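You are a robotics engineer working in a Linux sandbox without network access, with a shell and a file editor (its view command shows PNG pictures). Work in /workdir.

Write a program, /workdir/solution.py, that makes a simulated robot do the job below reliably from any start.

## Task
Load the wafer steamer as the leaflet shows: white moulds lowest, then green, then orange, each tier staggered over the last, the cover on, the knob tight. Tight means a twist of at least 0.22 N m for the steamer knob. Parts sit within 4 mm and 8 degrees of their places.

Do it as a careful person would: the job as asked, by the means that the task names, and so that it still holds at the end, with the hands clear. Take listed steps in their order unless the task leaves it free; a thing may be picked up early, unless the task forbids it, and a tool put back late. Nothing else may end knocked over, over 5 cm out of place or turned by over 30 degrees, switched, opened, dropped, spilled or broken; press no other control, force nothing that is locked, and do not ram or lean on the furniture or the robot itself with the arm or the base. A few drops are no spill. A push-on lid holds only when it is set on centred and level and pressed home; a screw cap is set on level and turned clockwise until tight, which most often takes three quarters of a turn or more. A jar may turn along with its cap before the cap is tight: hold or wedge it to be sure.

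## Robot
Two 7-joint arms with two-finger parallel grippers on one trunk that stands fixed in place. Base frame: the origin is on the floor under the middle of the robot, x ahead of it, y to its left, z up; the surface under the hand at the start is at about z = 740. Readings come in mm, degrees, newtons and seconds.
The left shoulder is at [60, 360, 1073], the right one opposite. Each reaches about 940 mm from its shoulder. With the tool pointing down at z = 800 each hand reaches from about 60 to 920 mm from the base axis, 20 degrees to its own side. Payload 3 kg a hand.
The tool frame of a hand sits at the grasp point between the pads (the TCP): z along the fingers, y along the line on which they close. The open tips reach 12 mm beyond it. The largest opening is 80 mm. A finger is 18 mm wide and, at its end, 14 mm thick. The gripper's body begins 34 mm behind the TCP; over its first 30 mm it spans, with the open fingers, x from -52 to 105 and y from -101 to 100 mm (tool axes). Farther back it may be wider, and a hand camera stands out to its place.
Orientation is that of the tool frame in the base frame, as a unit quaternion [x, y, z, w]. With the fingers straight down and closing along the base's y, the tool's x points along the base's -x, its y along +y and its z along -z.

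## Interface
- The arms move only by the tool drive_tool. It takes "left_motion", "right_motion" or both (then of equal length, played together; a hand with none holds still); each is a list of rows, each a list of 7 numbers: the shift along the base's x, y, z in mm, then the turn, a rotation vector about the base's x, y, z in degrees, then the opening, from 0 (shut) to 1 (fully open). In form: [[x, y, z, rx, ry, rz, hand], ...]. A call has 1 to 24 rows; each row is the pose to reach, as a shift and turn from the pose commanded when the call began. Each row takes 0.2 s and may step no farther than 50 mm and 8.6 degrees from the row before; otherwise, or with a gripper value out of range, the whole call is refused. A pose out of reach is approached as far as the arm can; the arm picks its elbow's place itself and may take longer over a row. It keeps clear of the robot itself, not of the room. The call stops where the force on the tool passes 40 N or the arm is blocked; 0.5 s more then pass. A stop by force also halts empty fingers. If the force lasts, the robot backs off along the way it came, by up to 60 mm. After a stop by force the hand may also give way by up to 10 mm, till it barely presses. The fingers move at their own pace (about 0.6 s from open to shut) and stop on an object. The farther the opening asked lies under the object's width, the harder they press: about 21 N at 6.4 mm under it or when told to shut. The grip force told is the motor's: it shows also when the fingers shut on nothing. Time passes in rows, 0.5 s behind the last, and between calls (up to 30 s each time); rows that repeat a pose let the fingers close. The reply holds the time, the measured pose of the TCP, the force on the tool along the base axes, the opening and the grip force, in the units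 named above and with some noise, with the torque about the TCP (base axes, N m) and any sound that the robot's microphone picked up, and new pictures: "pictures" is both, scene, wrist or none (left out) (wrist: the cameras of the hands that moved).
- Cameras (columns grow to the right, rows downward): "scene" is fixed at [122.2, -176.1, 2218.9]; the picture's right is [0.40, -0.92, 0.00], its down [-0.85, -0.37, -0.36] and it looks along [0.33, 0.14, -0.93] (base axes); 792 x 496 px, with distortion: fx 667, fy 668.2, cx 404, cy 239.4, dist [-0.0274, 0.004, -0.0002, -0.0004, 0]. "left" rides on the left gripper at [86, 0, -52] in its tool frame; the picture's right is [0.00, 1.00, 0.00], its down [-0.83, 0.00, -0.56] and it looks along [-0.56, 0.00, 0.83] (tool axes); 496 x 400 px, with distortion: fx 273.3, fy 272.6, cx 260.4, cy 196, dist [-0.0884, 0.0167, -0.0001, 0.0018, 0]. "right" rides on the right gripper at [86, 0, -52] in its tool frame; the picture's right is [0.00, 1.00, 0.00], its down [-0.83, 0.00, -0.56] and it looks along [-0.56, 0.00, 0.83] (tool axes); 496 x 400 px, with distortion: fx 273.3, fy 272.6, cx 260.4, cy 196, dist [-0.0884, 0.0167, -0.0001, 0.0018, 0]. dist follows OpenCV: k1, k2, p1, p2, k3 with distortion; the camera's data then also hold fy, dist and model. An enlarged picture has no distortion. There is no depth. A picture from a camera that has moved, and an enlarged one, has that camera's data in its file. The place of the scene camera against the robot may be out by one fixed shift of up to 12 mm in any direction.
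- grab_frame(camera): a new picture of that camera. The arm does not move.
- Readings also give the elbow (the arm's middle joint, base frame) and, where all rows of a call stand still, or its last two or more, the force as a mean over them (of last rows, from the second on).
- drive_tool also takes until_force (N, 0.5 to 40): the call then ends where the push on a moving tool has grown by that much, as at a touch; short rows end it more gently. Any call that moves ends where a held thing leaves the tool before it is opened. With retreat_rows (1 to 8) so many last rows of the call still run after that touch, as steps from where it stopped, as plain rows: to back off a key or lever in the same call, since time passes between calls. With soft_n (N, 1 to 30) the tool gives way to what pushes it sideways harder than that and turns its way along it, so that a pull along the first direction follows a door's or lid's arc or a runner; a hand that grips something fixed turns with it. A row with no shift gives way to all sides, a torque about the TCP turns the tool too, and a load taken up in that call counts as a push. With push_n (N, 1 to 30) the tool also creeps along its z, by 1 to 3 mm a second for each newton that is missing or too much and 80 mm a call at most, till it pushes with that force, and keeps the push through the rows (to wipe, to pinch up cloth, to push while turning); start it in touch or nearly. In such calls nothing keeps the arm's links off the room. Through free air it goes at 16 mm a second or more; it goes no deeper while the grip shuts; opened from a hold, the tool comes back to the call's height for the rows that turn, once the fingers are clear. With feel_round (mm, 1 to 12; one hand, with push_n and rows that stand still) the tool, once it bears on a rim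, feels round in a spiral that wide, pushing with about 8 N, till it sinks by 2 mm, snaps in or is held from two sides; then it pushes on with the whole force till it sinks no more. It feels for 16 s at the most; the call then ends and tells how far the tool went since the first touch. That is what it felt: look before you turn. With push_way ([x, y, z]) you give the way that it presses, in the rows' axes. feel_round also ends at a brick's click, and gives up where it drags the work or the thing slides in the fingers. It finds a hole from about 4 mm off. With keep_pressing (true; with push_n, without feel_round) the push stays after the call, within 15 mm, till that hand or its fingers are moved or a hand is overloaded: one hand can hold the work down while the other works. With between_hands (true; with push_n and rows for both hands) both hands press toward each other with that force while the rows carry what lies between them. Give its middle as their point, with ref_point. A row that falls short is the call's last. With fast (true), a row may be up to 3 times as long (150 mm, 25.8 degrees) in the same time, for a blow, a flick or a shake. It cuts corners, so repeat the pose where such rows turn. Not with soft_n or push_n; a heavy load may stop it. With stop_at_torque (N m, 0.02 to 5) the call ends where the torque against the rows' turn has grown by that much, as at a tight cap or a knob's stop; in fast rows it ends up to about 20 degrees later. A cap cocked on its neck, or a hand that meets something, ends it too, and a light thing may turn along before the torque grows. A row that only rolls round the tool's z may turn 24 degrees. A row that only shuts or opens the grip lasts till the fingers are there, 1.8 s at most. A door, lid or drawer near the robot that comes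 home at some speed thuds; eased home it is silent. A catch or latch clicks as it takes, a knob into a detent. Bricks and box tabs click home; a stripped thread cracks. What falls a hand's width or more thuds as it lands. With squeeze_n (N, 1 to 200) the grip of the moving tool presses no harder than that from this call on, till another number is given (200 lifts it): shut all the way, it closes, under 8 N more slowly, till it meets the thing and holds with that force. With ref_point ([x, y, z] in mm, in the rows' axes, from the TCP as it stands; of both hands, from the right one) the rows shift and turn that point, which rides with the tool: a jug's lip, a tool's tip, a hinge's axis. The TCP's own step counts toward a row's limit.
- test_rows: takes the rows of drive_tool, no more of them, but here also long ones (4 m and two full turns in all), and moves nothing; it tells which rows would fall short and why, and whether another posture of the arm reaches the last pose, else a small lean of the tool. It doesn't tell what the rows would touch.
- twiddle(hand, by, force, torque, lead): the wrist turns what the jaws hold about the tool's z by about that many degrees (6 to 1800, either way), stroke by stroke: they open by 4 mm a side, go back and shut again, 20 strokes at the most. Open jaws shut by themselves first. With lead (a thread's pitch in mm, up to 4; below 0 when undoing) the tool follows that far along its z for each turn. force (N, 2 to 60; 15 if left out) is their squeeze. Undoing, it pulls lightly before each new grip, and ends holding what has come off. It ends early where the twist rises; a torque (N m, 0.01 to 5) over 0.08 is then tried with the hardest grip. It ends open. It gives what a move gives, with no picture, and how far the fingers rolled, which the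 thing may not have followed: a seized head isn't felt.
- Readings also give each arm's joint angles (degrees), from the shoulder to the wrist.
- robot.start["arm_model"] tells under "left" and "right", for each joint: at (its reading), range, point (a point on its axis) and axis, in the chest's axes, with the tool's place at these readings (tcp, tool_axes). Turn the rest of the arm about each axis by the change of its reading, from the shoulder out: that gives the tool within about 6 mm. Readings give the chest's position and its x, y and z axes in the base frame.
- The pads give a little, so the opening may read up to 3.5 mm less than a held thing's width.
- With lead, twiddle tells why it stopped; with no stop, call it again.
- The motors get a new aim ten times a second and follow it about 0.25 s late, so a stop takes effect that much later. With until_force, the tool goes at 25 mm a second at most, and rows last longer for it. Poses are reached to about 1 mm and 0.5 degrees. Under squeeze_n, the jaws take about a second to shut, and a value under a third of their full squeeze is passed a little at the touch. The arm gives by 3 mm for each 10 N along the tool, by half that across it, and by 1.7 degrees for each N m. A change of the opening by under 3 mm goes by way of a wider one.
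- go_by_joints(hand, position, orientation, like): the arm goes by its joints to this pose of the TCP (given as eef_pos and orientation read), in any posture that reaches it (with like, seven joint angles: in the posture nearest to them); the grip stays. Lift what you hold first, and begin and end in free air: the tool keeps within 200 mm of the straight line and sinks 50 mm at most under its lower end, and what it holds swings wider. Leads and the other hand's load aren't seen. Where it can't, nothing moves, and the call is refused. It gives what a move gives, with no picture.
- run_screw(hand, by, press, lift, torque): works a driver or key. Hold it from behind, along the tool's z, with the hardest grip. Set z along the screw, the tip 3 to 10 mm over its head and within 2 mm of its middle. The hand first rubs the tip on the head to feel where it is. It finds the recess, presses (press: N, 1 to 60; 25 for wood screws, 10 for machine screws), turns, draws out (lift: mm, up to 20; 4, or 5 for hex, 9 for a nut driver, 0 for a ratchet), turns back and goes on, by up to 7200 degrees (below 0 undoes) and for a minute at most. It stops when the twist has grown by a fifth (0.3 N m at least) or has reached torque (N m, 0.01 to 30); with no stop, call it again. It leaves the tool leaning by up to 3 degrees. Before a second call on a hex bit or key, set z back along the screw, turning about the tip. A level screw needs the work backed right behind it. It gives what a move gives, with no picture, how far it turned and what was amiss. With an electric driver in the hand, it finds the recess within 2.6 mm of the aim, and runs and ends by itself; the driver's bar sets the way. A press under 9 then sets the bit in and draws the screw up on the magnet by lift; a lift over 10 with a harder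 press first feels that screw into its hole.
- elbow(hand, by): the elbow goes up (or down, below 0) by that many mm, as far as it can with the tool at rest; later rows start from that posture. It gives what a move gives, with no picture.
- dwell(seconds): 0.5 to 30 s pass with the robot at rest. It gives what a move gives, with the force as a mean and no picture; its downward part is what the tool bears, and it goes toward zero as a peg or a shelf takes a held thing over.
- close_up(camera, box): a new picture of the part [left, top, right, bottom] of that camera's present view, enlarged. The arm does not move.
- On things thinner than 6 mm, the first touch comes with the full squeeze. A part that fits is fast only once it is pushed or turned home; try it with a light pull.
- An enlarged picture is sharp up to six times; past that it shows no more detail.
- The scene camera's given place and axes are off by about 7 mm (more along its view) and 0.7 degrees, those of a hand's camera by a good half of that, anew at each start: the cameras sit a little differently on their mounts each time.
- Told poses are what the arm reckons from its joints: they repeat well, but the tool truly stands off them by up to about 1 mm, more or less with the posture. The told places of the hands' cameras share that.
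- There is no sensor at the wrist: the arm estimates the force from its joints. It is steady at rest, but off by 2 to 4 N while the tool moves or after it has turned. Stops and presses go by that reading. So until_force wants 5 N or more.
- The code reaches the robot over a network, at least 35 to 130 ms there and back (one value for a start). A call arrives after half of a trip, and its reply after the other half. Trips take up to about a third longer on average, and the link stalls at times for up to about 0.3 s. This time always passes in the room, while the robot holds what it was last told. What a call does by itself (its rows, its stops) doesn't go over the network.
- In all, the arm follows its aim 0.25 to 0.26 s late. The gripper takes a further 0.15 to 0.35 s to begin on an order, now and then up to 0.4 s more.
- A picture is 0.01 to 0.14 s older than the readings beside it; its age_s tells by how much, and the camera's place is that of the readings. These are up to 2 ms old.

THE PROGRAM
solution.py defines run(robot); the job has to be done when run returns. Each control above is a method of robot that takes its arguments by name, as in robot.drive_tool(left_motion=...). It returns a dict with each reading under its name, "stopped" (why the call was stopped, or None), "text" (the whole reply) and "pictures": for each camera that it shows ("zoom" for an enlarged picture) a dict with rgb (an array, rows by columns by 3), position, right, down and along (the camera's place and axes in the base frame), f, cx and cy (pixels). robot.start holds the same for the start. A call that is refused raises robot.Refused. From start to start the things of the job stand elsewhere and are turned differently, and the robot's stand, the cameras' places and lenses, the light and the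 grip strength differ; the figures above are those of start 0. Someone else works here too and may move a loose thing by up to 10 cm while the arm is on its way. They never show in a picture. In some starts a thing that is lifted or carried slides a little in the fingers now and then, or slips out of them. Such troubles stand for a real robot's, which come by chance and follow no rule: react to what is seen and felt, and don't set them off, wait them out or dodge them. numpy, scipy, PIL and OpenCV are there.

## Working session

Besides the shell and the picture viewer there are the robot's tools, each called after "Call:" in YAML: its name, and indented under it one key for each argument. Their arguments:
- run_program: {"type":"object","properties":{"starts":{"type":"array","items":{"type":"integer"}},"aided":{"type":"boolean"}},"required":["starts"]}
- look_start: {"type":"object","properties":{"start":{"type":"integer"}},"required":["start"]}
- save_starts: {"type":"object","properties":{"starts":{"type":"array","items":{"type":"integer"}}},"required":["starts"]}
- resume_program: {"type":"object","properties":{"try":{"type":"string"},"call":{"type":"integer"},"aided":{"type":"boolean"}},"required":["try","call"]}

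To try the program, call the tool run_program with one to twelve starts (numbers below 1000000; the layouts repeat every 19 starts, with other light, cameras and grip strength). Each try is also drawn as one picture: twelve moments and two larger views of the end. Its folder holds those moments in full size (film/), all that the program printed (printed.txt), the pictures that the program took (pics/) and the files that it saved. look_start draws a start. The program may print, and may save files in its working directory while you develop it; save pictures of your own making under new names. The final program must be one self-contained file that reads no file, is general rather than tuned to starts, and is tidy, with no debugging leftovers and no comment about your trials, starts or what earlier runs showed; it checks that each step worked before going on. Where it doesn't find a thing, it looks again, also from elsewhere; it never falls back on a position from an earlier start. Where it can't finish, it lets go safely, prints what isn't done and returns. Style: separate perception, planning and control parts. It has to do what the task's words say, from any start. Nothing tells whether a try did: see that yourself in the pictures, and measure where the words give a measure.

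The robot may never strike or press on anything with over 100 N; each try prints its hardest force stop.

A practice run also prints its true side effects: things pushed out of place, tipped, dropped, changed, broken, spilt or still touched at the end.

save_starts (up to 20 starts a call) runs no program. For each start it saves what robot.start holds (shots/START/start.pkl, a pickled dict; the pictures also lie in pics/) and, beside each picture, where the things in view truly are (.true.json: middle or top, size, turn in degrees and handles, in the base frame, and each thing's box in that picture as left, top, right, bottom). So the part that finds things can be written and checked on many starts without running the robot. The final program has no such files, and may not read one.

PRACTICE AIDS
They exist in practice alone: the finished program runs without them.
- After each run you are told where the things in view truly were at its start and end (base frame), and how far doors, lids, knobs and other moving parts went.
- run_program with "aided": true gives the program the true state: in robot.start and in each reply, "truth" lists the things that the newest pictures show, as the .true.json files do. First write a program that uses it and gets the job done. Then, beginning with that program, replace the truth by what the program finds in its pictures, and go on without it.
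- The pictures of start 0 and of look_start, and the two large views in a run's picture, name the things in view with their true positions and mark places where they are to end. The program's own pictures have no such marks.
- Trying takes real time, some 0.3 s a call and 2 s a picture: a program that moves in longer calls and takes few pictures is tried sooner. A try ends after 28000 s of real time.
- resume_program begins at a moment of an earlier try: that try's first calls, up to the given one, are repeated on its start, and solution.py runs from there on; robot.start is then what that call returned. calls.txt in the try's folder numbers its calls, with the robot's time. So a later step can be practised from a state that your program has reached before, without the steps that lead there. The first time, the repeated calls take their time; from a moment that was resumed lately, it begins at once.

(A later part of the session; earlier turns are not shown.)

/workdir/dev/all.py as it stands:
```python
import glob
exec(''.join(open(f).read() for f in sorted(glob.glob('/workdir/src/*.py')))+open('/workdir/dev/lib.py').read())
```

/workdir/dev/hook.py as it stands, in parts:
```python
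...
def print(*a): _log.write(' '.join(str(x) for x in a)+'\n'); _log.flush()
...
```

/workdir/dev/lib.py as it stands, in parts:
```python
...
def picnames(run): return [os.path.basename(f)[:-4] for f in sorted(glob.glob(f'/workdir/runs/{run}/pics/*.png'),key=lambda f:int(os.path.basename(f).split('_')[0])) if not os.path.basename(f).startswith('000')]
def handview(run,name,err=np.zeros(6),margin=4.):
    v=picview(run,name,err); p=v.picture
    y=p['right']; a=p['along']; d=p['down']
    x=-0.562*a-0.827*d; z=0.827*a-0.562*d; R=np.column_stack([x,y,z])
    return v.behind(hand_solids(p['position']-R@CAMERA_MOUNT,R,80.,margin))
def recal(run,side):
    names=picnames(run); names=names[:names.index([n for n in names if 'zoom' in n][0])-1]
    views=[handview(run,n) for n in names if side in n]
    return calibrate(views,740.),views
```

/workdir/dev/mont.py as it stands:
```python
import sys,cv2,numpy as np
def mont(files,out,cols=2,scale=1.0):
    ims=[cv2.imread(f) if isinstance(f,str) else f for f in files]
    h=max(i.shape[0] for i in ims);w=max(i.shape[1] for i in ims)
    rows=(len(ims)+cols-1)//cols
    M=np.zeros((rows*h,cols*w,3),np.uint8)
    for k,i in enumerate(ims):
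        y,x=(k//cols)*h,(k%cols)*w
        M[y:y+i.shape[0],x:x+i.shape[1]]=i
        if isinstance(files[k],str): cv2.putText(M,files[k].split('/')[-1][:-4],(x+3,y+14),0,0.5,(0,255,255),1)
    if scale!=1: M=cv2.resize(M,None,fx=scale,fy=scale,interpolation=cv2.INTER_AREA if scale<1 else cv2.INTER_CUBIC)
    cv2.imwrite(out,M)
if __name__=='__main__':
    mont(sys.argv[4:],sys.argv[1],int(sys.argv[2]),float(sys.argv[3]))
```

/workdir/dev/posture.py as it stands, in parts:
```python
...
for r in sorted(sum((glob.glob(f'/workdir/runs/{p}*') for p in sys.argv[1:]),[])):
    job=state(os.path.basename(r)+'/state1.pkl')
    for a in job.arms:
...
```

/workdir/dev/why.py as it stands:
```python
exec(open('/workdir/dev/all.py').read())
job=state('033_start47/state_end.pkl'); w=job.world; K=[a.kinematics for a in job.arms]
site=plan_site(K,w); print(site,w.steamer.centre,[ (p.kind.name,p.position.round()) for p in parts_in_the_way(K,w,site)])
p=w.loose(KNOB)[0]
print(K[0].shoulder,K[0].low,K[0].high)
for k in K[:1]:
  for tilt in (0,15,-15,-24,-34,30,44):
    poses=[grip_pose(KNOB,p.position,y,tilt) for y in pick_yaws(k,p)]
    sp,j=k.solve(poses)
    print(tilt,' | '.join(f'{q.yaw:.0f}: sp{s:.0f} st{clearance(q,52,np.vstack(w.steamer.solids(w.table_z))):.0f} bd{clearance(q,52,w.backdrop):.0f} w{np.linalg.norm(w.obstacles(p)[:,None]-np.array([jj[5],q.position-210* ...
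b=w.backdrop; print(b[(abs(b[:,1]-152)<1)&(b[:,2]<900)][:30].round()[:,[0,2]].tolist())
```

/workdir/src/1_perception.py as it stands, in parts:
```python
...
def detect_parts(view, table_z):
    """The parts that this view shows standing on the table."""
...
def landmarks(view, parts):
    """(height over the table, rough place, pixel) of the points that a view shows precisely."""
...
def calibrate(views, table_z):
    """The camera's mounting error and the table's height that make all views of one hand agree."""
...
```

```bash
cd /workdir && sed -n 138,326p runs/033_start68/log.txt | grep -v "picture" | cut -c1-190 | sed -n 1,130p
```

```text
STEP 5 white mould 3 after call 100 real 267 cpu 40
  #101 214.0 r [539.8,-470.0,1046.0] F[3.2,-2.4,4.3] Tz0.06 w68.4/0.1 q[-12,-8,-1,131,0,56,-13]  
  #102 219.4 l [466.0,-182.1,829.6] F[0.9,2.7,-2.4] Tz0.2 w80.0/0.0 q[31,44,26,97,-37,46,-83]  
  #103 221.0 l [452.5,-300.3,830.1] F[0.4,2.4,-2.5] Tz0.13 w80.0/0.1 q[40,59,30,72,-42,54,-109]  
  FIT 37 fit_standing [ 454.53 -299.58  732.24] yaw 0.0 lean [0. 0.] sup 0.98 vis 1.00
  #105 223.6 l [453.3,-299.9,784.8] F[0.8,2.3,-1.2] Tz0.25 w67.9/0.1 q[42,63,28,70,-43,50,-108]  
  #106 225.8 l [454.4,-299.5,754.2] F[-0.4,2.0,3.1] Tz-0.05 w67.9/0.4 q[42,67,27,68,-44,49,-108] {'until_force': 8.0} 
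  #107 227.4 l [454.2,-300.1,754.1] F[1.0,0.6,2.0] Tz0.0 w51.3/33.2 q[42,67,27,68,-44,49,-108]  
  HOLD mould [ -0.24  -0.62 -21.86] tilt 10.2 (tool 10.2, yaw -190) roll 0.1
  #108 229.2 l [454.2,-299.4,797.8] F[-0.1,0.0,-1.1] Tz-0.23 w51.3/33.2 q[41,62,28,71,-42,51,-109]  
  #109 230.1 l [454.2,-299.5,797.6] F[0.0,-0.5,-0.9] Tz-0.19 w51.3/32.9 q[41,62,28,71,-42,51,-109]  
  FIT 38 fit_close [ 455.13 -300.64  778.09] yaw -0.0 lean [0.19 0.14] sup 1.03 vis 1.00
  HOLD mould [ -1.11   0.91 -19.51] tilt 10.3 (tool 10.2, yaw -190) roll -0.0
white mould 3: the mould is not white
  #111 233.0 l [453.9,-299.3,942.5] F[0.0,-1.6,-2.8] Tz-0.12 w51.3/33.3 q[39,49,33,72,-37,62,-112]  
  #112 237.9 l [460.3,58.4,797.2] F[-0.2,-1.4,-1.6] Tz-0.14 w51.3/32.6 q[26,25,10,129,-14,37,-12]  
  #113 241.0 l [460.0,58.1,754.2] F[0.3,0.5,1.8] Tz0.04 w51.3/33.0 q[28,31,9,128,-17,32,-10] {'until_force': 8.0} ["stopped in row 12 (left hand): the force on the tool changed by as much as
  #114 242.2 l [460.0,58.0,754.2] F[0.4,0.0,1.3] Tz0.02 w68.1/0.1 q[28,31,9,128,-17,32,-10]  
  #115 243.9 l [459.8,58.4,822.5] F[0.4,-0.3,0.5] Tz-0.19 w68.1/0.0 q[26,22,12,130,-13,39,-12]  
  #116 248.6 l [538.9,470.2,1046.0] F[-1.2,-1.8,1.3] Tz-0.33 w68.1/0.0 q[-4,-8,-9,132,-2,56,-12]  
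  #117 251.8 r [618.6,-588.2,829.4] F[5.5,-4.8,9.3] Tz0.36 w80.0/0.0 q[-17,33,-7,109,15,46,36]  
  FIT 39 fit_standing [ 619.22 -586.88  739.04] yaw 0.0 lean [0. 0.] sup 1.00 vis 1.00
  #119 254.4 r [619.1,-587.3,790.8] F[5.0,-3.2,8.4] Tz0.44 w67.9/0.0 q[-18,37,-6,108,16,43,34]  
  #120 256.3 r [618.9,-587.1,759.0] F[1.0,-3.1,0.1] Tz-0.01 w67.9/0.0 q[-18,41,-5,107,17,40,34] {'until_force': 8.0} 
  #121 258.0 r [619.4,-587.6,759.0] F[0.6,-2.6,-0.6] Tz-0.03 w51.0/33.1 q[-18,41,-5,107,17,41,34]  
  HOLD mould [ -0.74   0.1  -19.96] tilt 10.3 (tool 10.3, yaw -70) roll -0.1
  #122 259.8 r [618.8,-587.5,804.3] F[-0.5,-1.7,-1.9] Tz-0.08 w51.0/33.4 q[-18,36,-6,108,16,44,35]  
  #123 260.6 r [618.8,-587.5,804.1] F[-1.3,-1.9,-1.6] Tz-0.09 w51.0/32.9 q[-18,36,-6,108,16,44,35]  
  FIT 40 fit_close [ 617.69 -586.78  784.83] yaw -0.1 lean [0.05 0.12] sup 0.94 vis 1.00
  HOLD mould [ -1.05  -0.77 -19.27] tilt 10.4 (tool 10.3, yaw -70) roll 0.0
  #125 266.2 r [614.8,-90.4,875.6] F[-0.8,-2.4,-2.2] Tz-0.1 w51.0/33.4 q[22,26,3,113,14,40,83]  
  FIT 41 fit_level [637.41 -45.27 757.04] yaw 2.9 lean [0. 0.] sup 0.62 vis 0.65
  FIT 41 fit_level [637.13 -44.97 757.04] yaw 2.9 lean [0. 0.] sup 0.67 vis 0.80
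  #127 268.0 r [614.8,-90.6,875.9] F[-0.8,-1.7,-2.5] Tz-0.12 w51.0/33.3 q[22,26,3,113,14,40,83]  
  FIT 42 fit_close [613.7  -90.01 856.75] yaw -0.1 lean [-0.2  -0.16] sup 0.98 vis 1.00
  HOLD mould [ -0.93  -0.92 -19.14] tilt 10.3 (tool 10.4, yaw -70) roll 0.0
  #129 269.1 r [615.6,-90.0,874.0] F[-0.3,-0.8,-1.5] Tz-0.16 w51.0/32.9 q[22,27,3,113,14,40,83]  
  #130 274.3 r [615.3,-90.2,779.8] F[-0.2,-2.1,2.2] Tz0.13 w51.0/33.0 q[21,38,4,111,16,31,80] {'until_force': 8.0} 
  #131 275.7 r [615.3,-90.3,778.7] F[-0.6,-1.4,-0.1] Tz0.15 w67.9/0.0 q[21,38,4,111,16,31,80]  
  #132 278.1 r [615.4,-90.0,914.5] F[-0.3,-1.1,-1.9] Tz0.02 w67.9/0.0 q[22,23,2,112,14,45,84]  
  #133 278.8 r [615.4,-90.1,914.1] F[0.0,-1.3,-1.6] Tz0.05 w67.9/0.1 q[22,23,2,112,14,45,84]  
  FIT 43 filling [0.57 0.97]
STEP 6 leaf 2 after call 134 real 356 cpu 45
  #135 282.7 r [540.2,-470.7,1046.1] F[-1.3,0.8,-2.9] Tz-0.14 w67.9/0.1 q[-2,-8,-11,131,-1,56,-12]  
  #136 286.7 l [652.9,-25.9,923.4] F[-0.8,-1.8,2.8] Tz-0.27 w80.0/0.0 q[15,47,12,75,35,76,60]  
  FIT 44 fit_level [633.04 -49.9  750.24] yaw 2.9 lean [0. 0.] sup 0.98 vis 0.49
  #138 288.9 l [649.5,-29.8,905.0] F[-0.9,-1.9,3.3] Tz-0.11 w80.0/0.1 q[15,48,12,76,35,74,59]  
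  #139 289.7 l [649.5,-29.7,904.9] F[-0.7,-1.3,3.1] Tz-0.1 w80.0/0.1 q[15,48,12,76,35,74,59]  
  FIT 45 fit_rod [633.73 -47.86 735.72] yaw 2.5 lean [0. 0.] sup 1.00 vis 1.00
  #141 295.2 l [690.4,192.1,831.3] F[-1.2,0.8,0.7] Tz-0.04 w80.0/0.1 q[22,46,3,88,-46,72,-44]  
  FIT 46 fit_standing [688.84 199.33 733.5 ] yaw -11.8 lean [0.34 0.28] sup 0.55 vis 0.96
  #143 298.3 l [689.1,197.3,794.9] F[-1.6,1.1,1.9] Tz-0.12 w46.1/0.0 q[22,50,3,87,-46,70,-43]  
  #144 300.4 l [689.1,197.6,762.6] F[1.7,0.2,0.5] Tz0.32 w46.1/0.0 q[22,54,2,85,-47,68,-41] {'until_force': 8.0} 
  #145 302.1 l [689.0,197.6,762.6] F[0.8,1.3,-0.4] Tz0.16 w25.2/33.1 q[22,54,2,85,-47,68,-41]  
  HOLD leaf [ -1.71  -0.34 -29.1 ] tilt 44.1 (tool 43.8, yaw -94) roll 0.4
  #146 303.9 l [688.5,197.0,807.8] F[0.3,-0.3,-3.4] Tz0.0 w25.2/33.1 q[22,48,3,88,-46,70,-43]  
  FIT 47 fit_close [688.51 199.34 782.22] yaw -11.8 lean [ 0.21 -0.01] sup 0.97 vis 0.59
  HOLD leaf [ -2.34  -0.21 -25.38] tilt 43.8 (tool 43.8, yaw -94) roll 0.3
  #148 308.5 l [631.9,-49.5,917.0] F[2.7,1.4,-3.9] Tz0.02 w25.2/33.2 q[35,38,11,91,-60,64,-61]  
  FIT 48 fit_close [633.39 -48.34 891.43] yaw -57.7 lean [ 0.53 -0.13] sup 0.96 vis 0.59
  HOLD leaf [ -1.67   0.08 -25.47] tilt 44.0 (tool 43.6, yaw -140) roll 0.3
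  #150 311.3 l [632.6,-49.1,902.8] F[1.9,1.2,-2.1] Tz0.26 w25.2/33.6 q[35,39,11,92,-60,62,-60]  
  #151 312.4 l [632.5,-49.5,902.8] F[-1.2,-0.5,1.2] Tz-0.15 w25.2/33.0 q[35,39,11,92,-60,62,-60] {'until_force': 8.0} ["stopped in row 2 (left hand): the force on the tool changed by as much
  #152 329.6 l [633.4,-48.2,902.7] F[-1.2,-0.6,7.1] Tz-0.13 w25.2/33.1 q[36,39,11,91,-60,62,-60] {'push_n': 8.0, 'feel_round': 4.0, 'push_way': [0, 0, -1]} ['the left tool went since the fir
  #153 330.7 l [633.6,-47.9,902.7] F[-0.8,-0.3,1.4] Tz0.05 w25.2/32.8 q[36,39,10,92,-60,62,-60] {'until_force': 8.0} ["stopped in row 3 (left hand): the force on the tool changed by as much 
  #154 346.3 l [639.6,-43.1,822.8] F[-1.4,-0.1,-0.2] Tz-0.03 w25.2/33.0 q[37,48,8,88,-64,59,-55] {'push_n': 8.0, 'feel_round': 4.0, 'push_way': [0, 0, -1]} ['the left tool went since the fir
  #155 347.8 l [639.7,-43.2,812.6] F[1.0,-0.1,-0.3] Tz0.08 w25.2/33.1 q[37,49,8,88,-64,58,-54] {'until_force': 8.0} ["stopped in row 5 (left hand): the force on the tool changed by as much a
  #156 348.8 l [639.6,-43.0,815.1] F[1.9,0.7,-1.8] Tz-0.06 w25.2/32.9 q[37,48,8,91,-67,55,-55]  
  #157 349.9 l [639.6,-43.0,812.3] F[-0.8,-0.9,0.2] Tz0.08 w25.2/33.0 q[37,48,7,90,-67,55,-55] {'until_force': 8.0} ["stopped in row 3 (left hand): the force on the tool changed by as much a
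  #158 350.9 l [639.4,-42.7,815.4] F[-1.5,0.9,-0.9] Tz-0.02 w25.2/33.4 q[38,51,8,83,-59,64,-52]  
  #159 352.1 l [639.4,-42.7,812.4] F[1.4,1.6,-0.3] Tz0.13 w25.2/33.3 q[38,51,8,83,-59,64,-52] {'until_force': 8.0} ["stopped in row 3 (left hand): the force on the tool changed by as much as
  #160 353.1 l [639.4,-43.6,815.1] F[1.1,0.2,-1.3] Tz-0.11 w25.2/33.2 q[36,46,7,93,-69,51,-56]  
  #161 354.3 l [639.9,-43.4,812.4] F[-0.4,0.3,0.4] Tz0.07 w25.2/33.2 q[36,47,7,92,-69,51,-56] {'until_force': 8.0} ["stopped in row 3 (left hand): the force on the tool changed by as much as
  #162 355.3 l [639.3,-42.6,815.5] F[-1.1,0.1,-0.8] Tz-0.03 w25.2/32.5 q[37,48,7,89,-64,57,-54]  
leaf 2: the leaf does not go down the rod
  #163 357.6 l [639.8,-43.1,942.1] F[-0.1,-0.6,-1.0] Tz-0.02 w25.2/33.3 q[36,36,10,92,-58,64,-63]  
  #164 361.1 l [539.4,198.7,803.0] F[-0.1,-0.2,-0.1] Tz0.09 w25.2/33.1 q[28,30,2,122,-51,59,-31]  
  #165 364.2 l [539.8,198.1,762.4] F[0.1,-0.6,0.7] Tz0.12 w25.2/32.4 q[28,36,2,119,-53,57,-28] {'until_force': 8.0} ["stopped in row 12 (left hand): the force on the tool changed by as much 
  #166 365.3 l [539.8,198.1,762.5] F[0.3,-0.2,0.9] Tz0.11 w46.1/0.1 q[28,36,2,119,-53,57,-28]  
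  #167 366.9 l [539.1,198.4,822.3] F[0.6,-0.5,-0.6] Tz-0.02 w46.1/0.0 q[27,28,3,123,-50,60,-32]  
  #168 372.5 l [650.4,-27.6,922.9] F[-0.4,-3.3,2.3] Tz-0.54 w80.0/0.2 q[20,46,5,75,40,77,58]  
  FIT 49 fit_level [631.8  -50.15 750.24] yaw 2.5 lean [0. 0.] sup 1.00 vis 0.25
  #170 374.8 l [647.6,-31.0,905.0] F[-1.2,-3.5,3.2] Tz-0.22 w80.0/0.1 q[20,47,5,76,40,76,58]  
  #171 375.5 l [647.7,-30.9,905.1] F[-1.6,-2.9,2.9] Tz-0.14 w80.0/0.2 q[20,47,5,76,40,76,58]  
  FIT 50 fit_rod [632.87 -48.54 735.92] yaw 1.9 lean [0. 0.] sup 0.86 vis 1.00
  #173 379.6 l [602.1,433.7,831.5] F[-1.3,-4.0,3.1] Tz-0.36 w80.0/0.1 q[-9,33,-11,111,49,69,32]  
  FIT 51 fit_standing [599.46 426.5  732.16] yaw -21.4 lean [0.02 0.05] sup 0.27 vis 0.95
leaf 2: the leaf is not seen where it was
  #175 383.6 l [602.3,433.4,942.4] F[-1.5,-3.4,3.2] Tz-0.32 w80.0/0.0 q[-8,21,-12,112,44,77,40]  
  #177 388.7 l [648.9,-29.1,923.0] F[-1.1,-2.6,2.6] Tz-0.39 w80.0/0.1 q[20,46,5,76,39,77,58]  
  FIT 53 fit_level [632.75 -51.02 750.24] yaw 3.1 lean [0. 0.] sup 0.94 vis 0.20
  #179 390.9 l [649.0,-31.2,905.2] F[-0.9,-3.6,2.3] Tz-0.27 w80.0/0.0 q[20,48,5,75,39,76,58]  
  #180 391.7 l [649.1,-31.1,905.3] F[-1.0,-4.1,2.3] Tz-0.29 w80.0/0.1 q[20,48,5,75,39,76,58]  
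  FIT 54 fit_rod [632.83 -48.34 735.72] yaw 2.5 lean [0. 0.] sup 0.86 vis 1.00
  #182 395.3 l [538.9,185.5,831.2] F[0.8,-1.9,1.1] Tz-0.07 w80.0/0.1 q[20,39,3,98,-8,87,-4]  
  FIT 55 fit_standing [534.9  191.66 732.19] yaw -17.6 lean [ 0.07 -0.09] sup 0.28 vis 0.95
leaf 2: the leaf is not seen where it was
  #184 399.2 l [538.4,185.7,942.6] F[-0.2,-0.6,0.9] Tz-0.19 w80.0/0.1 q[19,29,4,96,-7,98,-6]  
  #186 404.0 l [649.3,-28.6,923.2] F[-1.7,-1.6,2.1] Tz-0.3 w80.0/0.1 q[20,46,4,75,40,77,58]  
  FIT 57 fit_level [631.96 -50.47 750.24] yaw 2.4 lean [0. 0.] sup 0.94 vis 0.20
  #188 406.4 l [648.6,-31.4,904.1] F[-0.9,-3.7,3.3] Tz-0.3 w80.0/0.0 q[20,48,4,75,40,76,57]  
  #189 407.2 l [648.7,-31.2,904.2] F[-1.0,-3.0,3.1] Tz-0.27 w80.0/0.0 q[20,48,4,75,40,76,57]  
  FIT 58 fit_rod [632.88 -48.37 736.05] yaw 2.4 lean [0. 0.] sup 0.92 vis 1.00
  #191 411.2 l [598.3,427.8,831.5] F[-0.2,-0.7,1.5] Tz-0.28 w80.0/0.0 q[9,40,-9,98,-19,80,-28]  
  FIT 59 fit_standing [596.14 427.82 733.36] yaw -144.8 lean [ 0.09 -0.09] sup 0.61 vis 0.92
  #193 414.4 l [597.4,426.4,794.3] F[-0.4,-0.5,0.9] Tz-0.08 w46.1/0.0 q[9,44,-9,98,-19,76,-26]  
  #194 416.3 l [598.0,426.8,763.4] F[-0.4,-1.4,1.2] Tz-0.04 w46.1/0.0 q[9,48,-9,96,-19,74,-25] {'until_force': 8.0} 
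  #195 417.5 l [598.3,426.6,762.7] F[-0.5,-0.4,0.8] Tz-0.04 w24.1/33.1 q[9,48,-9,96,-19,74,-25]  
  HOLD leaf [ -2.45  -0.48 -29.34] tilt 43.7 (tool 43.9, yaw -37) roll 0.3
  #196 419.3 l [598.1,426.9,807.7] F[0.4,-0.1,-1.1] Tz-0.14 w24.1/32.6 q[9,43,-9,98,-19,78,-27]  
  FIT 60 fit_close [595.45 428.39 781.78] yaw -145.1 lean [0.87 0.11] sup 1.00 vis 0.70
  HOLD leaf [ -3.07  -0.3  -25.72] tilt 43.6 (tool 44.3, yaw -37) roll 0.5
  #198 425.4 l [634.4,-46.2,918.1] F[-0.1,-1.2,0.8] Tz-0.19 w24.1/33.3 q[22,45,4,78,41,75,58]  
  FIT 61 fit_close [632.15 -47.58 892.43] yaw -58.0 lean [-0.1   0.33] sup 0.95 vis 0.70
  HOLD leaf [ -2.73   0.82 -25.87] tilt 43.6 (tool 43.8, yaw 50) roll 0.2
  #200 428.1 l [635.0,-47.1,903.0] F[-0.3,-2.9,0.8] Tz-0.23 w24.1/33.2 q[22,46,4,78,41,74,57]  
  #201 433.6 l [635.5,-47.1,812.5] F[-0.3,0.3,0.2] Tz-0.04 w24.1/33.6 q[23,55,3,75,43,69,53] {'until_force': 8.0} ["stopped in row 24 (left hand): the force on the tool changed by as much as
  #202 434.5 l [635.2,-47.3,815.3] F[-2.1,0.7,-2.3] Tz-0.06 w24.1/32.8 q[23,55,3,76,43,69,53]  
  #203 435.7 l [635.7,-47.2,812.4] F[1.6,0.0,0.6] Tz0.0 w24.1/32.9 q[23,55,3,75,43,69,53] {'until_force': 8.0} ["stopped in row 3 (left hand): the force on the tool changed by as much as was
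  #204 436.7 l [635.2,-46.8,814.9] F[1.4,-0.1,0.3] Tz0.07 w24.1/33.1 q[23,53,4,79,45,66,54]  
  #205 437.9 l [635.6,-46.9,812.4] F[0.0,0.3,-0.4] Tz0.0 w24.1/33.5 q[23,54,4,78,45,66,54] {'until_force': 8.0} ["stopped in row 3 (left hand): the force on the tool changed by as much as wa
  #206 438.9 l [635.2,-47.0,815.5] F[-0.5,0.7,-2.9] Tz-0.05 w24.1/33.3 q[23,57,4,72,40,72,52]  
  #207 440.0 l [635.4,-46.8,812.6] F[0.0,-0.3,1.3] Tz0.13 w24.1/33.4 q[23,57,4,72,40,72,52] {'until_force': 8.0} ["stopped in row 3 (left hand): the force on the tool changed by as much as w
  #208 441.0 l [635.5,-46.9,815.1] F[1.0,-2.6,-0.9] Tz-0.11 w24.1/32.9 q[23,52,4,82,47,62,55]  
  #209 442.2 l [635.5,-47.2,812.5] F[0.8,1.2,1.1] Tz0.12 w24.1/32.9 q[23,52,4,81,47,62,55] {'until_force': 8.0} ["stopped in row 3 (left hand): the force on the tool changed by as much as wa
  #210 443.2 l [634.9,-46.8,815.4] F[0.1,0.5,-1.3] Tz0.02 w24.1/32.8 q[23,59,4,68,38,76,51]  
  #211 444.3 l [634.9,-46.5,812.4] F[-0.9,0.2,0.6] Tz0.29 w24.1/33.2 q[23,59,4,68,38,76,51] {'until_force': 8.0} ["stopped in row 3 (left hand): the force on the tool changed by as much as w
  #212 445.3 l [635.1,-46.9,815.1] F[-0.4,-0.1,-2.1] Tz-0.04 w24.1/33.2 q[23,55,4,75,42,69,53]  
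leaf 2: the leaf does not go down the rod
  #213 447.6 l [635.4,-46.6,941.9] F[0.2,-0.1,-0.8] Tz0.1 w24.1/33.2 q[22,43,4,77,40,77,60]  
```

```bash
cd /workdir && P=runs/033_start68/pics; python3 dev/mont.py pics/m.png 4 0.7 $(ls $P/*.png | sed -n '4,7p;13,20p') && echo ok
```

```text
ok
```

View /workdir/pics/m.png

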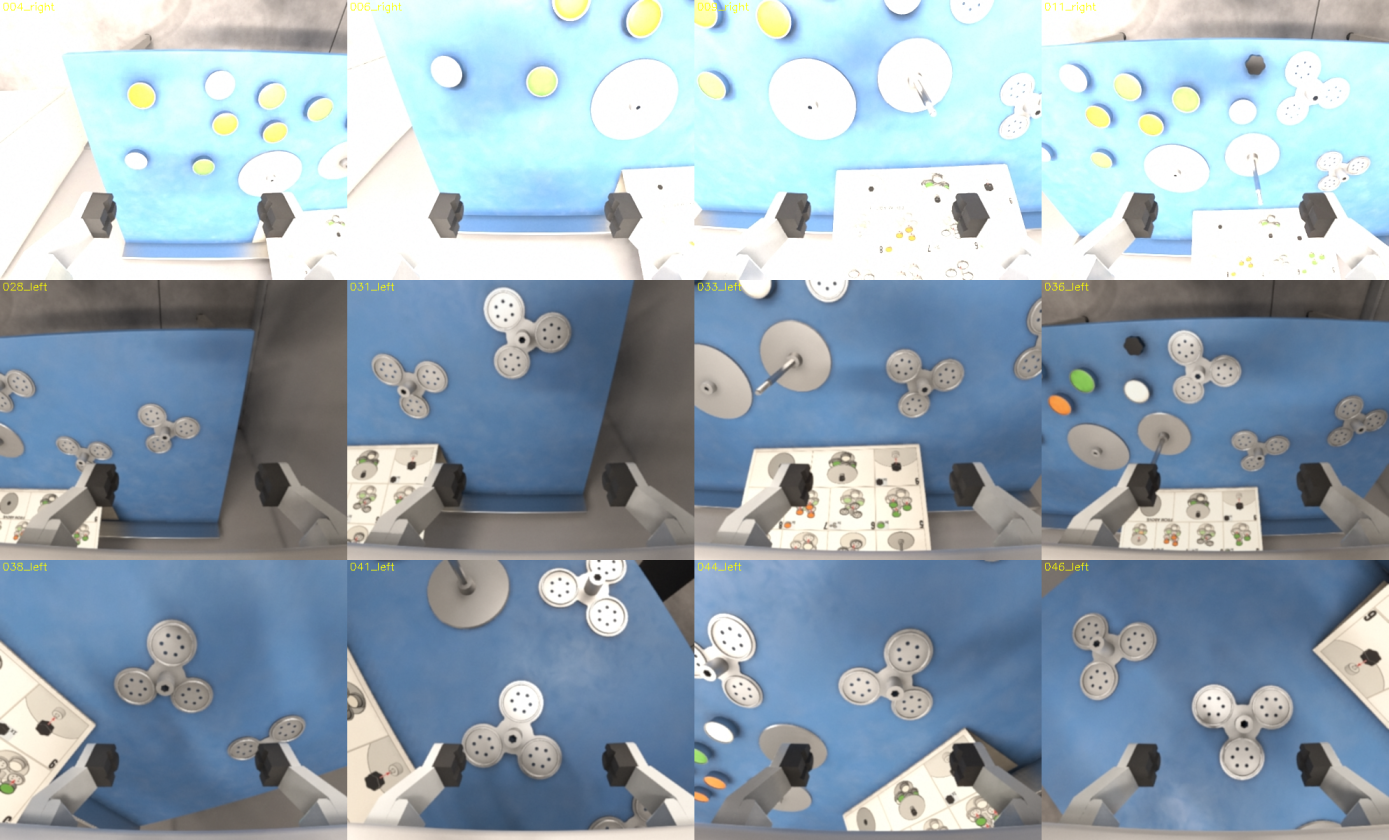

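```bash
cd /workdir && cat dev/track.py; python3 dev/track.py 033_start68 leaf 2>&1 | head -30; cat > dev/cal2.py <<'E'
exec(open('/workdir/dev/all.py').read())
run,side=sys.argv[1:3]
r,views=recal(run,side); print(r)
for v in views:
    ms=landmarks(v,detect_parts(v,r[1]))
    print(v.position.round(),[(h,p[:2].round(1).tolist()) for h,p,px in ms])
E
python3 dev/cal2.py 033_start68 left
```

```text
import sys,pickle,glob,os
import numpy as np
# track.py RUNDIR name-substring : print truth changes over pictures (unique things only)
d=sys.argv[1]; subs=sys.argv[2:]
last={}
for f in sorted(glob.glob(f'runs/{d}/fits/*.truth')):
    for x in pickle.load(open(f,'rb')):
        n=x['name']
        if any(s in n for s in subs):
            v=np.array(x['centre']+[x['yaw']],float)
            if n not in last or np.abs(v-last[n]).max()>1.5:
                print(os.path.basename(f)[:3],n,v.round(1).tolist()); last[n]=v
001 steamer leaf [471.0, 70.0, 756.0, 178.0]
001 steamer leaf [681.0, 185.0, 756.0, -42.0]
001 steamer leaf [612.0, 420.0, 756.0, 65.0]
002 steamer leaf [471.0, 70.0, 756.0, 178.0]
002 steamer leaf [681.0, 185.0, 756.0, -42.0]
002 steamer leaf [612.0, 420.0, 756.0, 65.0]
003 steamer leaf [471.0, 70.0, 756.0, 178.0]
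003 steamer leaf [681.0, 185.0, 756.0, -42.0]
003 steamer leaf [612.0, 420.0, 756.0, 65.0]
003 leaflet [953.0, 3.0, 873.0, -88.0]
004 steamer leaf [471.0, 70.0, 756.0, 178.0]
004 steamer leaf [681.0, 185.0, 756.0, -42.0]
004 steamer leaf [612.0, 420.0, 756.0, 65.0]
005 steamer leaf [471.0, 70.0, 756.0, 178.0]
005 steamer leaf [681.0, 185.0, 756.0, -42.0]
005 steamer leaf [612.0, 420.0, 756.0, 65.0]
006 steamer leaf [471.0, 70.0, 756.0, 178.0]
006 steamer leaf [681.0, 185.0, 756.0, -42.0]
006 steamer leaf [612.0, 420.0, 756.0, 65.0]
007 steamer leaf [471.0, 70.0, 756.0, 178.0]
007 steamer leaf [681.0, 185.0, 756.0, -42.0]
007 steamer leaf [612.0, 420.0, 756.0, 65.0]
008 steamer leaf [471.0, 70.0, 756.0, 178.0]
008 steamer leaf [681.0, 185.0, 756.0, -42.0]
008 steamer leaf [612.0, 420.0, 756.0, 65.0]
009 steamer leaf [471.0, 70.0, 756.0, 178.0]
009 steamer leaf [681.0, 185.0, 756.0, -42.0]
009 steamer leaf [612.0, 420.0, 756.0, 65.0]
010 steamer leaf [471.0, 70.0, 756.0, 178.0]
010 steamer leaf [681.0, 185.0, 756.0, -42.0]
(array([-0.66,  0.21, -2.6 ,  0.01, -0.46,  0.55]), np.float64(732.2355293552483))
[ 312.  469. 1103.] [(3.0, [557.2, 394.8]), (3.0, [643.4, 402.7]), (3.0, [593.5, 473.4])]
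[ 532.  439. 1083.] [(3.0, [643.5, 403.8]), (3.0, [593.6, 474.6]), (3.0, [557.2, 396.0]), (3.0, [670.6, 241.1]), (3.0, [652.8, 156.3]), (3.0, [735.1, 183.3])]
[ 532.  109. 1083.] [(3.0, [671.0, 241.7]), (3.0, [653.2, 157.0]), (3.0, [735.5, 183.9])]
[ 332.  109. 1103.] [(3.0, [469.3, 107.1]), (3.0, [422.9, 33.9]), (3.0, [509.5, 30.3]), (3.0, [670.5, 240.8]), (3.0, [652.7, 156.1]), (3.0, [735.0, 183.1]), (3.0, [593.5, 473.3]), (3.0, [557.2, 394.7]), (3.0, [643.4, 402.5]), (18.0, [477.5, -189.2]), (18.0, [534.1, -271.3]), (18.0, [504.5, -76.9]), (20.0, [411.4, -58.6])]
[599.  90. 983.] [(3.0, [736.5, 182.9]), (3.0, [672.0, 240.7]), (3.0, [654.2, 156.0])]
[ 641.  162. 1025.] [(3.0, [670.9, 237.8]), (3.0, [653.1, 153.1]), (3.0, [735.4, 180.1])]
[580. 290. 984.] [(3.0, [672.2, 243.2]), (3.0, [654.4, 158.4]), (3.0, [736.7, 185.3]), (18.0, [504.6, -76.9])]
[ 680.  222. 1027.] [(3.0, [740.6, 187.8]), (3.0, [676.1, 245.6]), (3.0, [658.3, 160.9]), (3.0, [647.9, 410.6]), (3.0, [598.1, 481.4]), (3.0, [561.7, 402.8])]
[765. 258. 984.] [(3.0, [738.8, 184.3]), (3.0, [674.4, 242.2]), (3.0, [656.5, 157.4])]
```

```bash
cd /workdir && grep -h "CAL" runs/0[1-3]*/log.txt | paste - - | awk '{print}' | sed 's/  */ /g' | sort -u | cut -c1-200 | head -70
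```

```text
 CAL left [ -3.87 3.16 -11. -0.2 0.21 -0.07] 738.75	 CAL right [ 5.37 -3.82 0.07 -0.13 -0.15 -0.06] 739.85
 CAL left [ 0.09 4.99 -6.36 0.32 0.14 -0.05] 738.23	 CAL right [ 3.32 4.61 -1.22 -0.03 0.29 -0.11] 739.94
 CAL left [ 0.22 -2.15 -0.38 -0.24 0.02 -0.28] 739.21	 CAL right [-0.12 1.15 0.28 -0.27 0.13 -0.38] 740.45
 CAL left [ 1.35 -3.83 -4.91 -0.22 -0.01 -0.48] 738.94	 CAL right [-0.79 0.95 -3.03 -0.28 0.2 -0.23] 740.3
 CAL left [ 1.36 0.73 -4.01 -0.15 0.17 -0.1 ] 739.14	 CAL right [-2.19 -1.14 -0.95 -0.22 0.4 0.32] 740.17
 CAL left [ 1.47 0.99 -3.87 -0.1 0.18 -0.09] 738.9	 CAL right [-1.9 -1.18 -0.54 -0.2 0.36 0.3 ] 740.01
 CAL left [ 1.51 -1.25 8.71 -0.16 0.15 0.02] 738.34	 CAL right [ 0.77 1.44 -6.69 -0.15 0.37 -0.22] 740.16
 CAL left [ 1.62 -1.37 -1.12 0.4 0.16 -0.02] 738.86	 CAL right [-0.35 -1.7 6.99 0.09 0.18 0.23] 739.59
 CAL left [ 1.77 0.46 0.61 -0.01 0.13 0.34] 739.39	 CAL right [ 2.4 -0.98 -7.93 -0.39 0.22 -0.15] 739.58
 CAL left [ 1.82 0.18 0.82 -0.05 0.13 0.34] 739.18	 CAL right [ 2.07 -0.89 -7.9 -0.38 0.27 -0.15] 739.61
 CAL left [ 1.99 0.24 0.96 -0.02 0.1 0.36] 738.88	 CAL right [ 2.09 -0.91 -7.85 -0.38 0.27 -0.14] 739.61
 CAL left [ 2.47 -0.78 -9.77 -0.26 -0.32 -0.22] 739.0	 CAL right [-0.03 -2.12 -3.41 -0.02 -0.46 -0.12] 740.22
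 CAL left [ 2.47 0.57 -6.31 -0.33 0.31 0.11] 739.0	 CAL right [ 1.44 -3. -1.63 -0.13 0.15 0.1 ] 740.68
 CAL left [ 3.41 4.03 -1.76 -0.08 -0.09 0.67] 739.38	 CAL right [ 1.6 0.46 5.3 0.04 0.14 -0.1 ] 739.99
 CAL left [ 3.75 3.81 -1.8 -0.1 -0.12 0.64] 739.32	 CAL right [ 1.79 0.7 5.17 0.08 0.1 -0.1 ] 740.15
 CAL left [ 3.81 3.7 -1.68 -0.13 -0.14 0.65] 739.25	 CAL right [ 1.46 0.66 5.46 0.07 0.17 -0.1 ] 739.96
 CAL left [ 4.55 -3.34 -6.1 -0.19 0.16 0.36] 740.33	 CAL right [ 0.08 1.88 1.72 0.11 -0.06 -0.45] 741.31
 CAL left [-0. -2.32 -4.88 -0.09 0.11 0.29] 738.77	 CAL right [ 4.2 -2.29 -0.93 0.36 0.04 0.13] 740.48
 CAL left [-0.36 1.99 1.97 -0.09 0.13 -0.1 ] 739.09	 CAL right [ 2.83 0.73 4.85 -0.49 0.15 -0.01] 740.36
 CAL left [-0.57 2.24 6.63 -0.07 0.18 0.04] 739.0	 CAL right [ 0.09 2.18 -4.21 -0.4 0.23 0.13] 740.0
 CAL left [-0.66 0.21 -2.6 0.01 -0.46 0.55] 732.24	 CAL right [-1.97 0.24 -1.54 -0.29 -0.13 0.02] 739.04
 CAL left [-0.89 2.45 -2.63 -0.08 0.11 0.09] 738.69	 CAL right [ 1.74 -0.68 0.6 -0.15 0.13 0.72] 740.5
 CAL left [-1.06 1.15 1.18 0.04 0.35 -0.18] 739.32	 CAL right [-2.91 -1.52 -4.16 -0.39 0.49 -0.14] 739.76
 CAL left [-1.13 -0.02 3.33 0.47 0.06 -0.25] 739.02	 CAL right [-1.32 1.6 3.57 -0.32 0.28 -0.38] 740.25
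 CAL left [-1.41 -2.19 6.18 0.2 0.05 0.43] 738.72	 CAL right [ 0.51 -2.46 -0.27 0.09 0.27 0.35] 740.55
 CAL left [-1.43 0.02 3.15 0.47 0.11 -0.23] 738.83	 CAL right [-1.23 1.68 3.19 -0.33 0.26 -0.41] 740.29
 CAL left [-1.93 1.13 2.17 -0.46 -0.03 0.52] 738.89	 CAL right [-2.84 -0.62 -8.21 -0.18 0.31 -0.15] 739.62
 CAL left [-2.17 2.12 2.88 -0.15 0.13 -0.04] 739.17	 CAL right [-0.02 0.91 7.32 -0.72 0.63 0.14] 740.48
 CAL left [-2.41 -3.06 -7.12 -0.74 -0.4 -0.13] 738.85	 CAL right [-3.97 1.19 0.37 0.02 0.65 -0.09] 739.75
 CAL left [-3.31 0.18 -8.72 -0.31 -0.29 -0.24] 738.76	 CAL right [ 1.39 0.11 2.34 -0.15 0.27 0.29] 740.42
 CAL left [-5.09 -0.48 6.57 -0.1 -0.03 -0.31] 737.88	 CAL right [-2.17 1.03 2.06 -0.2 0.15 -0.08] 740.42
 CAL left [-5.37 -0.43 6.12 -0.11 0.02 -0.31] 738.02	 CAL right [-2.19 1.01 1.69 -0.22 0.17 -0.1 ] 740.75
```

```bash
cd /workdir && python3 dev/track.py 033_start68 "steamer leaf" | awk '$1>=10 && $1<=24' | cut -d' ' -f4- | sort | uniq -c; cat > dev/cal3.py <<'E'
exec(open('/workdir/dev/all.py').read())
run,side=sys.argv[1:3]
_ls=least_squares
def least_squares(*a,**k):
    r=_ls(*a,**k); print('LS',r.nfev,r.status,round(r.cost,1),r.x[:7],'med',np.median(abs(r.fun[7:])).round(2)); print(r.fun[7:].round(1).tolist()); return r
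names=picnames(run); names=names[:names.index([n for n in names if 'zoom' in n][0])-1]
views=[handview(run,n) for n in names if side in n]
for v in views:
    ms=landmarks(v,detect_parts(v,740.))
    print(v.position.round(),[(h,p[:2].round(1).tolist()) for h,p,px in ms])
calibrate(views,740.)
E
python3 dev/cal3.py 033_start68 left
```

```text
      1 [470.0, 71.0, 801.0, 178.0]
     14 [471.0, 70.0, 756.0, 178.0]
     15 [612.0, 420.0, 756.0, 65.0]
     15 [681.0, 185.0, 756.0, -42.0]
[ 313.  470. 1101.] [(3.0, [552.0, 400.2]), (3.0, [638.1, 409.0]), (3.0, [587.5, 479.2])]
[ 533.  440. 1081.] [(3.0, [735.2, 193.8]), (3.0, [670.1, 250.8]), (3.0, [653.2, 165.9])]
[ 533.  110. 1081.] []
[ 333.  110. 1100.] [(3.0, [661.0, 243.9]), (3.0, [644.3, 159.0]), (3.0, [726.2, 187.0]), (3.0, [583.9, 469.9]), (3.0, [548.7, 390.7]), (3.0, [634.9, 399.8]), (18.0, [534.1, -256.5]), (18.0, [478.2, -177.6]), (18.0, [503.1, -68.4]), (20.0, [412.5, -51.7])]
[599.  92. 981.] []
[ 640.  162. 1022.] []
[581. 290. 982.] [(18.0, [513.8, -62.1])]
[ 681.  222. 1025.] []
[764. 257. 982.] []
LS 18 2 0.4 [ -0.81   1.42  -4.64  -0.04  -0.43   0.54 734.88] med 0.04
[-0.1, -0.0, 0.1, -0.1, 0.0, 0.0, 0.0, 0.0, -0.0, -0.0, -0.1, -0.0, 0.1, 0.1, 0.1, 0.1, -0.0, -0.1, -0.1, -0.1, 0.1, 0.1, -0.1, 0.1, 0.0, -0.0, 0.0, -0.0, -0.0, 0.0, 0.0, 0.0, 0.0, -0.0]
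LS 8 2 0.3 [ -0.66   0.21  -2.6    0.01  -0.46   0.55 732.24] med 0.04
[-0.1, 0.0, 0.1, -0.1, 0.0, 0.1, 0.0, 0.0, -0.0, -0.0, -0.0, -0.0, 0.0, 0.1, 0.0, 0.1, -0.0, -0.1, -0.0, -0.1, 0.1, 0.0, -0.1, 0.0, 0.0, 0.0, 0.0, -0.0, -0.0, 0.0, -0.0, 0.0, 0.0, -0.0]
```

```bash
cd /workdir && ls shots | sort -n | awk '{printf "%s(%d) ",$1,$1%19}'; echo; ls dev; python3 - <<'E'
import json
t=json.load(open('/workdir/shots/47/pics/000_scene.true.json'))
print(t if isinstance(t,dict) and len(str(t))<200 else str(t)[:1500])
E
ls -d runs/*_start3; python3 dev/why.py
```

```text
0(0) 1(1) 2(2) 3(3) 4(4) 5(5) 6(6) 7(7) 8(8) 19(0) 20(1) 21(2) 22(3) 23(4) 24(5) 25(6) 26(7) 27(8) 28(9) 29(10) 30(11) 31(12) 32(13) 33(14) 38(0) 39(1) 40(2) 41(3) 42(4) 43(5) 44(6) 45(7) 46(8) 47(9) 48(10) 49(11) 50(12) 51(13) 52(14) 57(0) 58(1) 59(2) 60(3) 61(4) 62(5) 63(6) 64(7) 65(8) 66(9) 67(10) 68(11) 69(12) 70(13) 71(14) 85(9) 86(10) 87(11) 88(12) 89(13) 90(14) 104(9) 105(10) 106(11) 107(12) 108(13) 109(14) 123(9) 190(0) 191(1) 192(2) 193(3) 194(4) 195(5) 196(6) 197(7) 198(8) 199(9) 200(10) 201(11) 202(12) 203(13) 204(14) 209(0) 210(1) 211(2) 212(3) 213(4) 214(5) 215(6) 216(7) 217(8) 218(9) 219(10) 220(11) 221(12) 222(13) 223(14) 228(0) 229(1) 230(2) 231(3) 232(4) 233(5) 234(6) 235(7) 236(8) 237(9) 238(10) 239(11) 240(12) 241(13) 242(14) 247(0) 248(1) 249(2) 250(3) 251(4) 252(5) 253(6) 254(7) 255(8) 256(9) 257(10) 258(11) 259(12) 260(13) 261(14) 
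all.py
base.py
brief.sh
c0.npy
cal2.py
cal3.py
detect_all.py
e1.py
e2.py
e3.py
e4.py
e5.py
ed.py
expo.py
grid.py
hook.py
knob2.py
knobturn.py
lib.py
meas.py
meas2.py
meas3.py
mk.sh
mont.py
perch.py
phantom.py
posture.py
regress.py
slips.py
sum.sh
t2.py
t3.py
t_detect.py
track.py
warm.py
why.py
{'time_s': 0.0, 'things': [{'name': 'steamer foot', 'centre': [763.0, 121.0, 810.0], 'size': [136.0, 136.0, 140.0], 'yaw': -91.0, 'tilt': 0, 'foot_top_z': [740.0, 880.0], 'box': [361, 223, 399, 255]}, {'name': 'steamer leaf', 'centre': [639.0, 321.0, 756.0], 'size': [153.0, 141.0, 32.0], 'yaw': -83.0, 'tilt': 0, 'foot_top_z': [740.0, 772.0], 'box': [304, 221, 345, 243]}, {'name': 'white sago mould', 'centre': [678.0, -24.0, 749.0], 'size': [53.0, 53.0, 18.0], 'yaw': -36.0, 'tilt': 0, 'foot_top_z': [740.0, 758.0], 'box': [378, 263, 394, 276]}, {'name': 'white sago mould', 'centre': [573.0, -333.0, 749.0], 'size': [53.0, 53.0, 18.0], 'yaw': 105.0, 'tilt': 0, 'foot_top_z': [740.0, 758.0], 'box': [412, 319, 430, 334]}, {'name': 'white sago mould', 'centre': [674.0, -191.0, 749.0], 'size': [53.0, 53.0, 18.0], 'yaw': -7.0, 'tilt': 0, 'foot_top_z': [740.0, 758.0], 'box': [408, 286, 425, 299]}, {'name': 'steamer leaf', 'centre': [827.0, 317.0, 756.0], 'size': [153.0, 141.0, 32.0], 'yaw': 3.0, 'tilt': 0, 'foot_top_z': [740.0, 772.0], 'box': [339, 207, 377, 227]}, {'name': 'green sago mould', 'centre': [633.0, 128.0, 749.0], 'size': [53.0, 53.0, 18.0], 'yaw': 38.0, 'tilt': 0, 'foot_top_z': [740.0, 758.0], 'box': [342, 249, 357, 261]}, {'name': 'green sago mould', 'centre': [914.0, -245.0, 749.0], 'size': [53.0, 53.0, 18.0], 'yaw': -166.0, 'tilt': 0, 'foot_top_z': [740.0, 758.0], 'box': [474, 267, 490, 280]}, {'name': 'green sago mould', 'centre': [764.0, -275.0, 749.0], 'size': [53.0, 
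runs/018_start3
runs/019_start3
[762.49 119.72 738.09] [762.49 119.72 738.09] [('knob', array([900., 154., 738.]))]
[  59.96  360.02 1073.1 ] [-152.  -87. -152.   42. -115.   14. -197.] [152.  87. 152. 162. 115. 167. 107.]
0 -201: sp-90 st44 bd19 w110 | -141: sp-90 st53 bd34 w110 | -81: sp-90 st27 bd16 w112 | -21: sp-90 st44 bd65 w113 | 39: sp-90 st39 bd37 w113 | 99: sp-90 st27 bd16 w112
15 -201: sp-90 st42 bd45 w96 | -141: sp-90 st42 bd47 w85 | -81: sp-90 st26 bd15 w106 | -21: sp-90 st45 bd50 w120 | 39: sp-90 st50 bd29 w104 | 99: sp-90 st29 bd21 w133
-15 -201: sp-90 st45 bd3 w115 | -141: sp-90 st51 bd6 w118 | -81: sp-90 st29 bd21 w131 | -21: sp-90 st27 bd78 w126 | 39: sp-90 st2 bd47 w101 | 99: sp-90 st26 bd15 w116
-24 -201: sp-90 st44 bd0 w92 | -141: sp-90 st50 bd0 w124 | -81: sp-90 st28 bd22 w139 | -21: sp-8 st9 bd77 w84 | 39: sp-90 st0 bd52 w98 | 99: sp-90 st26 bd12 w105
-34 -201: sp-90 st44 bd0 w73 | -141: sp-90 st50 bd0 w95 | -81: sp-90 st28 bd23 w160 | -21: sp3 st0 bd77 w91 | 39: sp-90 st0 bd55 w51 | 99: sp-90 st24 bd11 w148
30 -201: sp-36 st26 bd74 w89 | -141: sp-90 st11 bd54 w79 | -81: sp-90 st25 bd11 w117 | -21: sp-90 st44 bd28 w87 | 39: sp-90 st50 bd22 w106 | 99: sp-90 st28 bd23 w147
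44 -201: sp-12 st0 bd77 w88 | -141: sp-90 st9 bd59 w47 | -81: sp-90 st23 bd8 w40 | -21: sp-90 st44 bd0 w39 | 39: sp-90 st50 bd2 w69 | 99: sp-90 st23 bd19 w145
[[1000.0, 739.0], [1040.0, 739.0], [1080.0, 739.0], [1120.0, 739.0], [1160.0, 739.0], [1010.0, 759.0], [1050.0, 759.0], [1090.0, 759.0], [1130.0, 759.0], [1170.0, 759.0], [1019.0, 779.0], [1059.0, 779.0], [1099.0, 779.0], [1139.0, 779.0], [1179.0, 779.0], [1029.0, 799.0], [1069.0, 799.0], [1109.0, 799.0], [1149.0, 799.0], [1189.0, 799.0], [1038.0, 819.0], [1078.0, 819.0], [1118.0, 819.0], [1158.0, 819.0], [1198.0, 819.0], [1048.0, 839.0], [1088.0, 839.0], [1128.0, 839.0], [1168.0, 839.0], [1057.0, 859.0]]
```

```bash
cd /workdir && cat > dev/stand.py <<'E'
import json,glob,numpy as np,collections
L=collections.defaultdict(list)
for d in sorted(glob.glob('shots/*'),key=lambda d:int(d[6:])):
    n=int(d[6:]); th={}
    for c in('scene','left','right'):
        for t in json.load(open(f'{d}/pics/000_{c}.true.json'))['things']: th[(t['name'],*t['centre'])]=t
    L[n%19].append((n,list(th.values())))
sh=np.array([[60,360],[60,-360]])
for l,v in sorted(L.items()):
    feet=np.array([[t for t in th if t['name']=='steamer foot'][0]['centre'] for n,th in v if any(t['name']=='steamer foot' for t in th)])
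    far=max(((min(np.linalg.norm(sh-t['centre'][:2],axis=1)),n,t['name'],t['centre'][:2]) for n,th in v for t in th if t['name']!='leaflet'))
    lf=[t['centre'][:2] for n,th in v for t in th if t['name']=='leaflet']
    print(l,'foot',feet.min(0),feet.max(0),'far',round(far[0]),far[1:],'leaflet',np.mean(lf,0).round(), {t['name'] for n,th in v for t in th if 'steamer' not in t['name'] and 'sago' not in t['name']})
E
python3 dev/stand.py; ls runs/*/state1.pkl | tr '\n' ' ' | sed 's/runs\///g;s/\/state1.pkl//g'
```

```text
0 foot [686. -14. 810.] [686. -14. 810.] far 715 (247, 'steamer foot', [686.0, -14.0]) leaflet [972.  57.] {'drip cover', 'leaflet'}
1 foot [586. -62. 810.] [586. -61. 810.] far 720 (248, 'steamer knob', [729.0, -94.0]) leaflet [938. -34.] {'drip cover', 'leaflet'}
2 foot [605. 150. 810.] [605. 150. 810.] far 715 (192, 'green sago mould', [731.0, 113.0]) leaflet [914. 147.] {'drip cover', 'leaflet'}
3 foot [805. 136. 810.] [805. 136. 810.] far 800 (250, 'steamer leaf', [812.0, 632.0]) leaflet nan {'drip cover'}
4 foot [666. 103. 810.] [666. 103. 810.] far 732 (251, 'drip cover', [735.0, -77.0]) leaflet nan {'drip cover'}
5 foot [553.  90. 810.] [553.  90. 810.] far 659 (252, 'drip cover', [662.0, -92.0]) leaflet [885. 128.] {'drip cover', 'leaflet'}
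6 foot [601.  40. 810.] [601.  40. 810.] far 782 (253, 'orange sago mould', [768.0, 28.0]) leaflet [939.  49.] {'drip cover', 'leaflet'}
7 foot [658. 108. 810.] [658. 108. 810.] far 742 (216, 'green sago mould', [800.0, -312.0]) leaflet [944.  -5.] {'drip cover', 'leaflet'}
8 foot [651. -52. 810.] [651. -52. 810.] far 798 (255, 'green sago mould', [856.0, -413.0]) leaflet [987.  59.] {'drip cover', 'leaflet'}
9 foot [763. 121. 810.] [763. 121. 810.] far 865 (256, 'steamer knob', [900.0, 155.0]) leaflet nan {'drip cover'}
10 foot [655.  50. 810.] [655.  50. 810.] far 736 (257, 'green sago mould', [795.0, -391.0]) leaflet [976. 134.] {'drip cover', 'leaflet'}
11 foot [638. -44. 810.] [638. -44. 810.] far 659 (258, 'steamer foot', [638.0, -44.0]) leaflet [953.   2.] {'drip cover', 'leaflet'}
12 foot [707. -46. 810.] [707. -45. 810.] far 753 (259, 'steamer leaf', [786.0, 161.0]) leaflet nan {'drip cover'}
13 foot [776.  38. 810.] [776.  38. 810.] far 793 (260, 'orange sago mould', [851.0, -305.0]) leaflet [975.  60.] {'drip cover', 'leaflet'}
14 foot [740.  90. 810.] [740.  90. 810.] far 800 (242, 'green sago mould', [853.0, -256.0]) leaflet [968. 116.] {'drip cover', 'leaflet'}
006_start0 008_start0 018_start1 018_start2 018_start3 018_start4 019_start1 019_start2 019_start3 019_start4 019_start5 019_start6 023_start2 023_start6 023_start7 023_start8 025_start19 025_start20 025_start21 025_start25 025_start26 025_start6 026_start22 026_start23 026_start24 026_start27 026_start38 026_start39 033_start14 033_start216 033_start41 033_start47 033_start65 033_start68 
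numpy/_core/fromnumeric.py:3860: RuntimeWarning: Mean of empty slice.
  return _methods._mean(a, axis=axis, dtype=dtype,
numpy/_core/_methods.py:144: RuntimeWarning: invalid value encountered in scalar divide
  ret = ret.dtype.type(ret / rcount)
```

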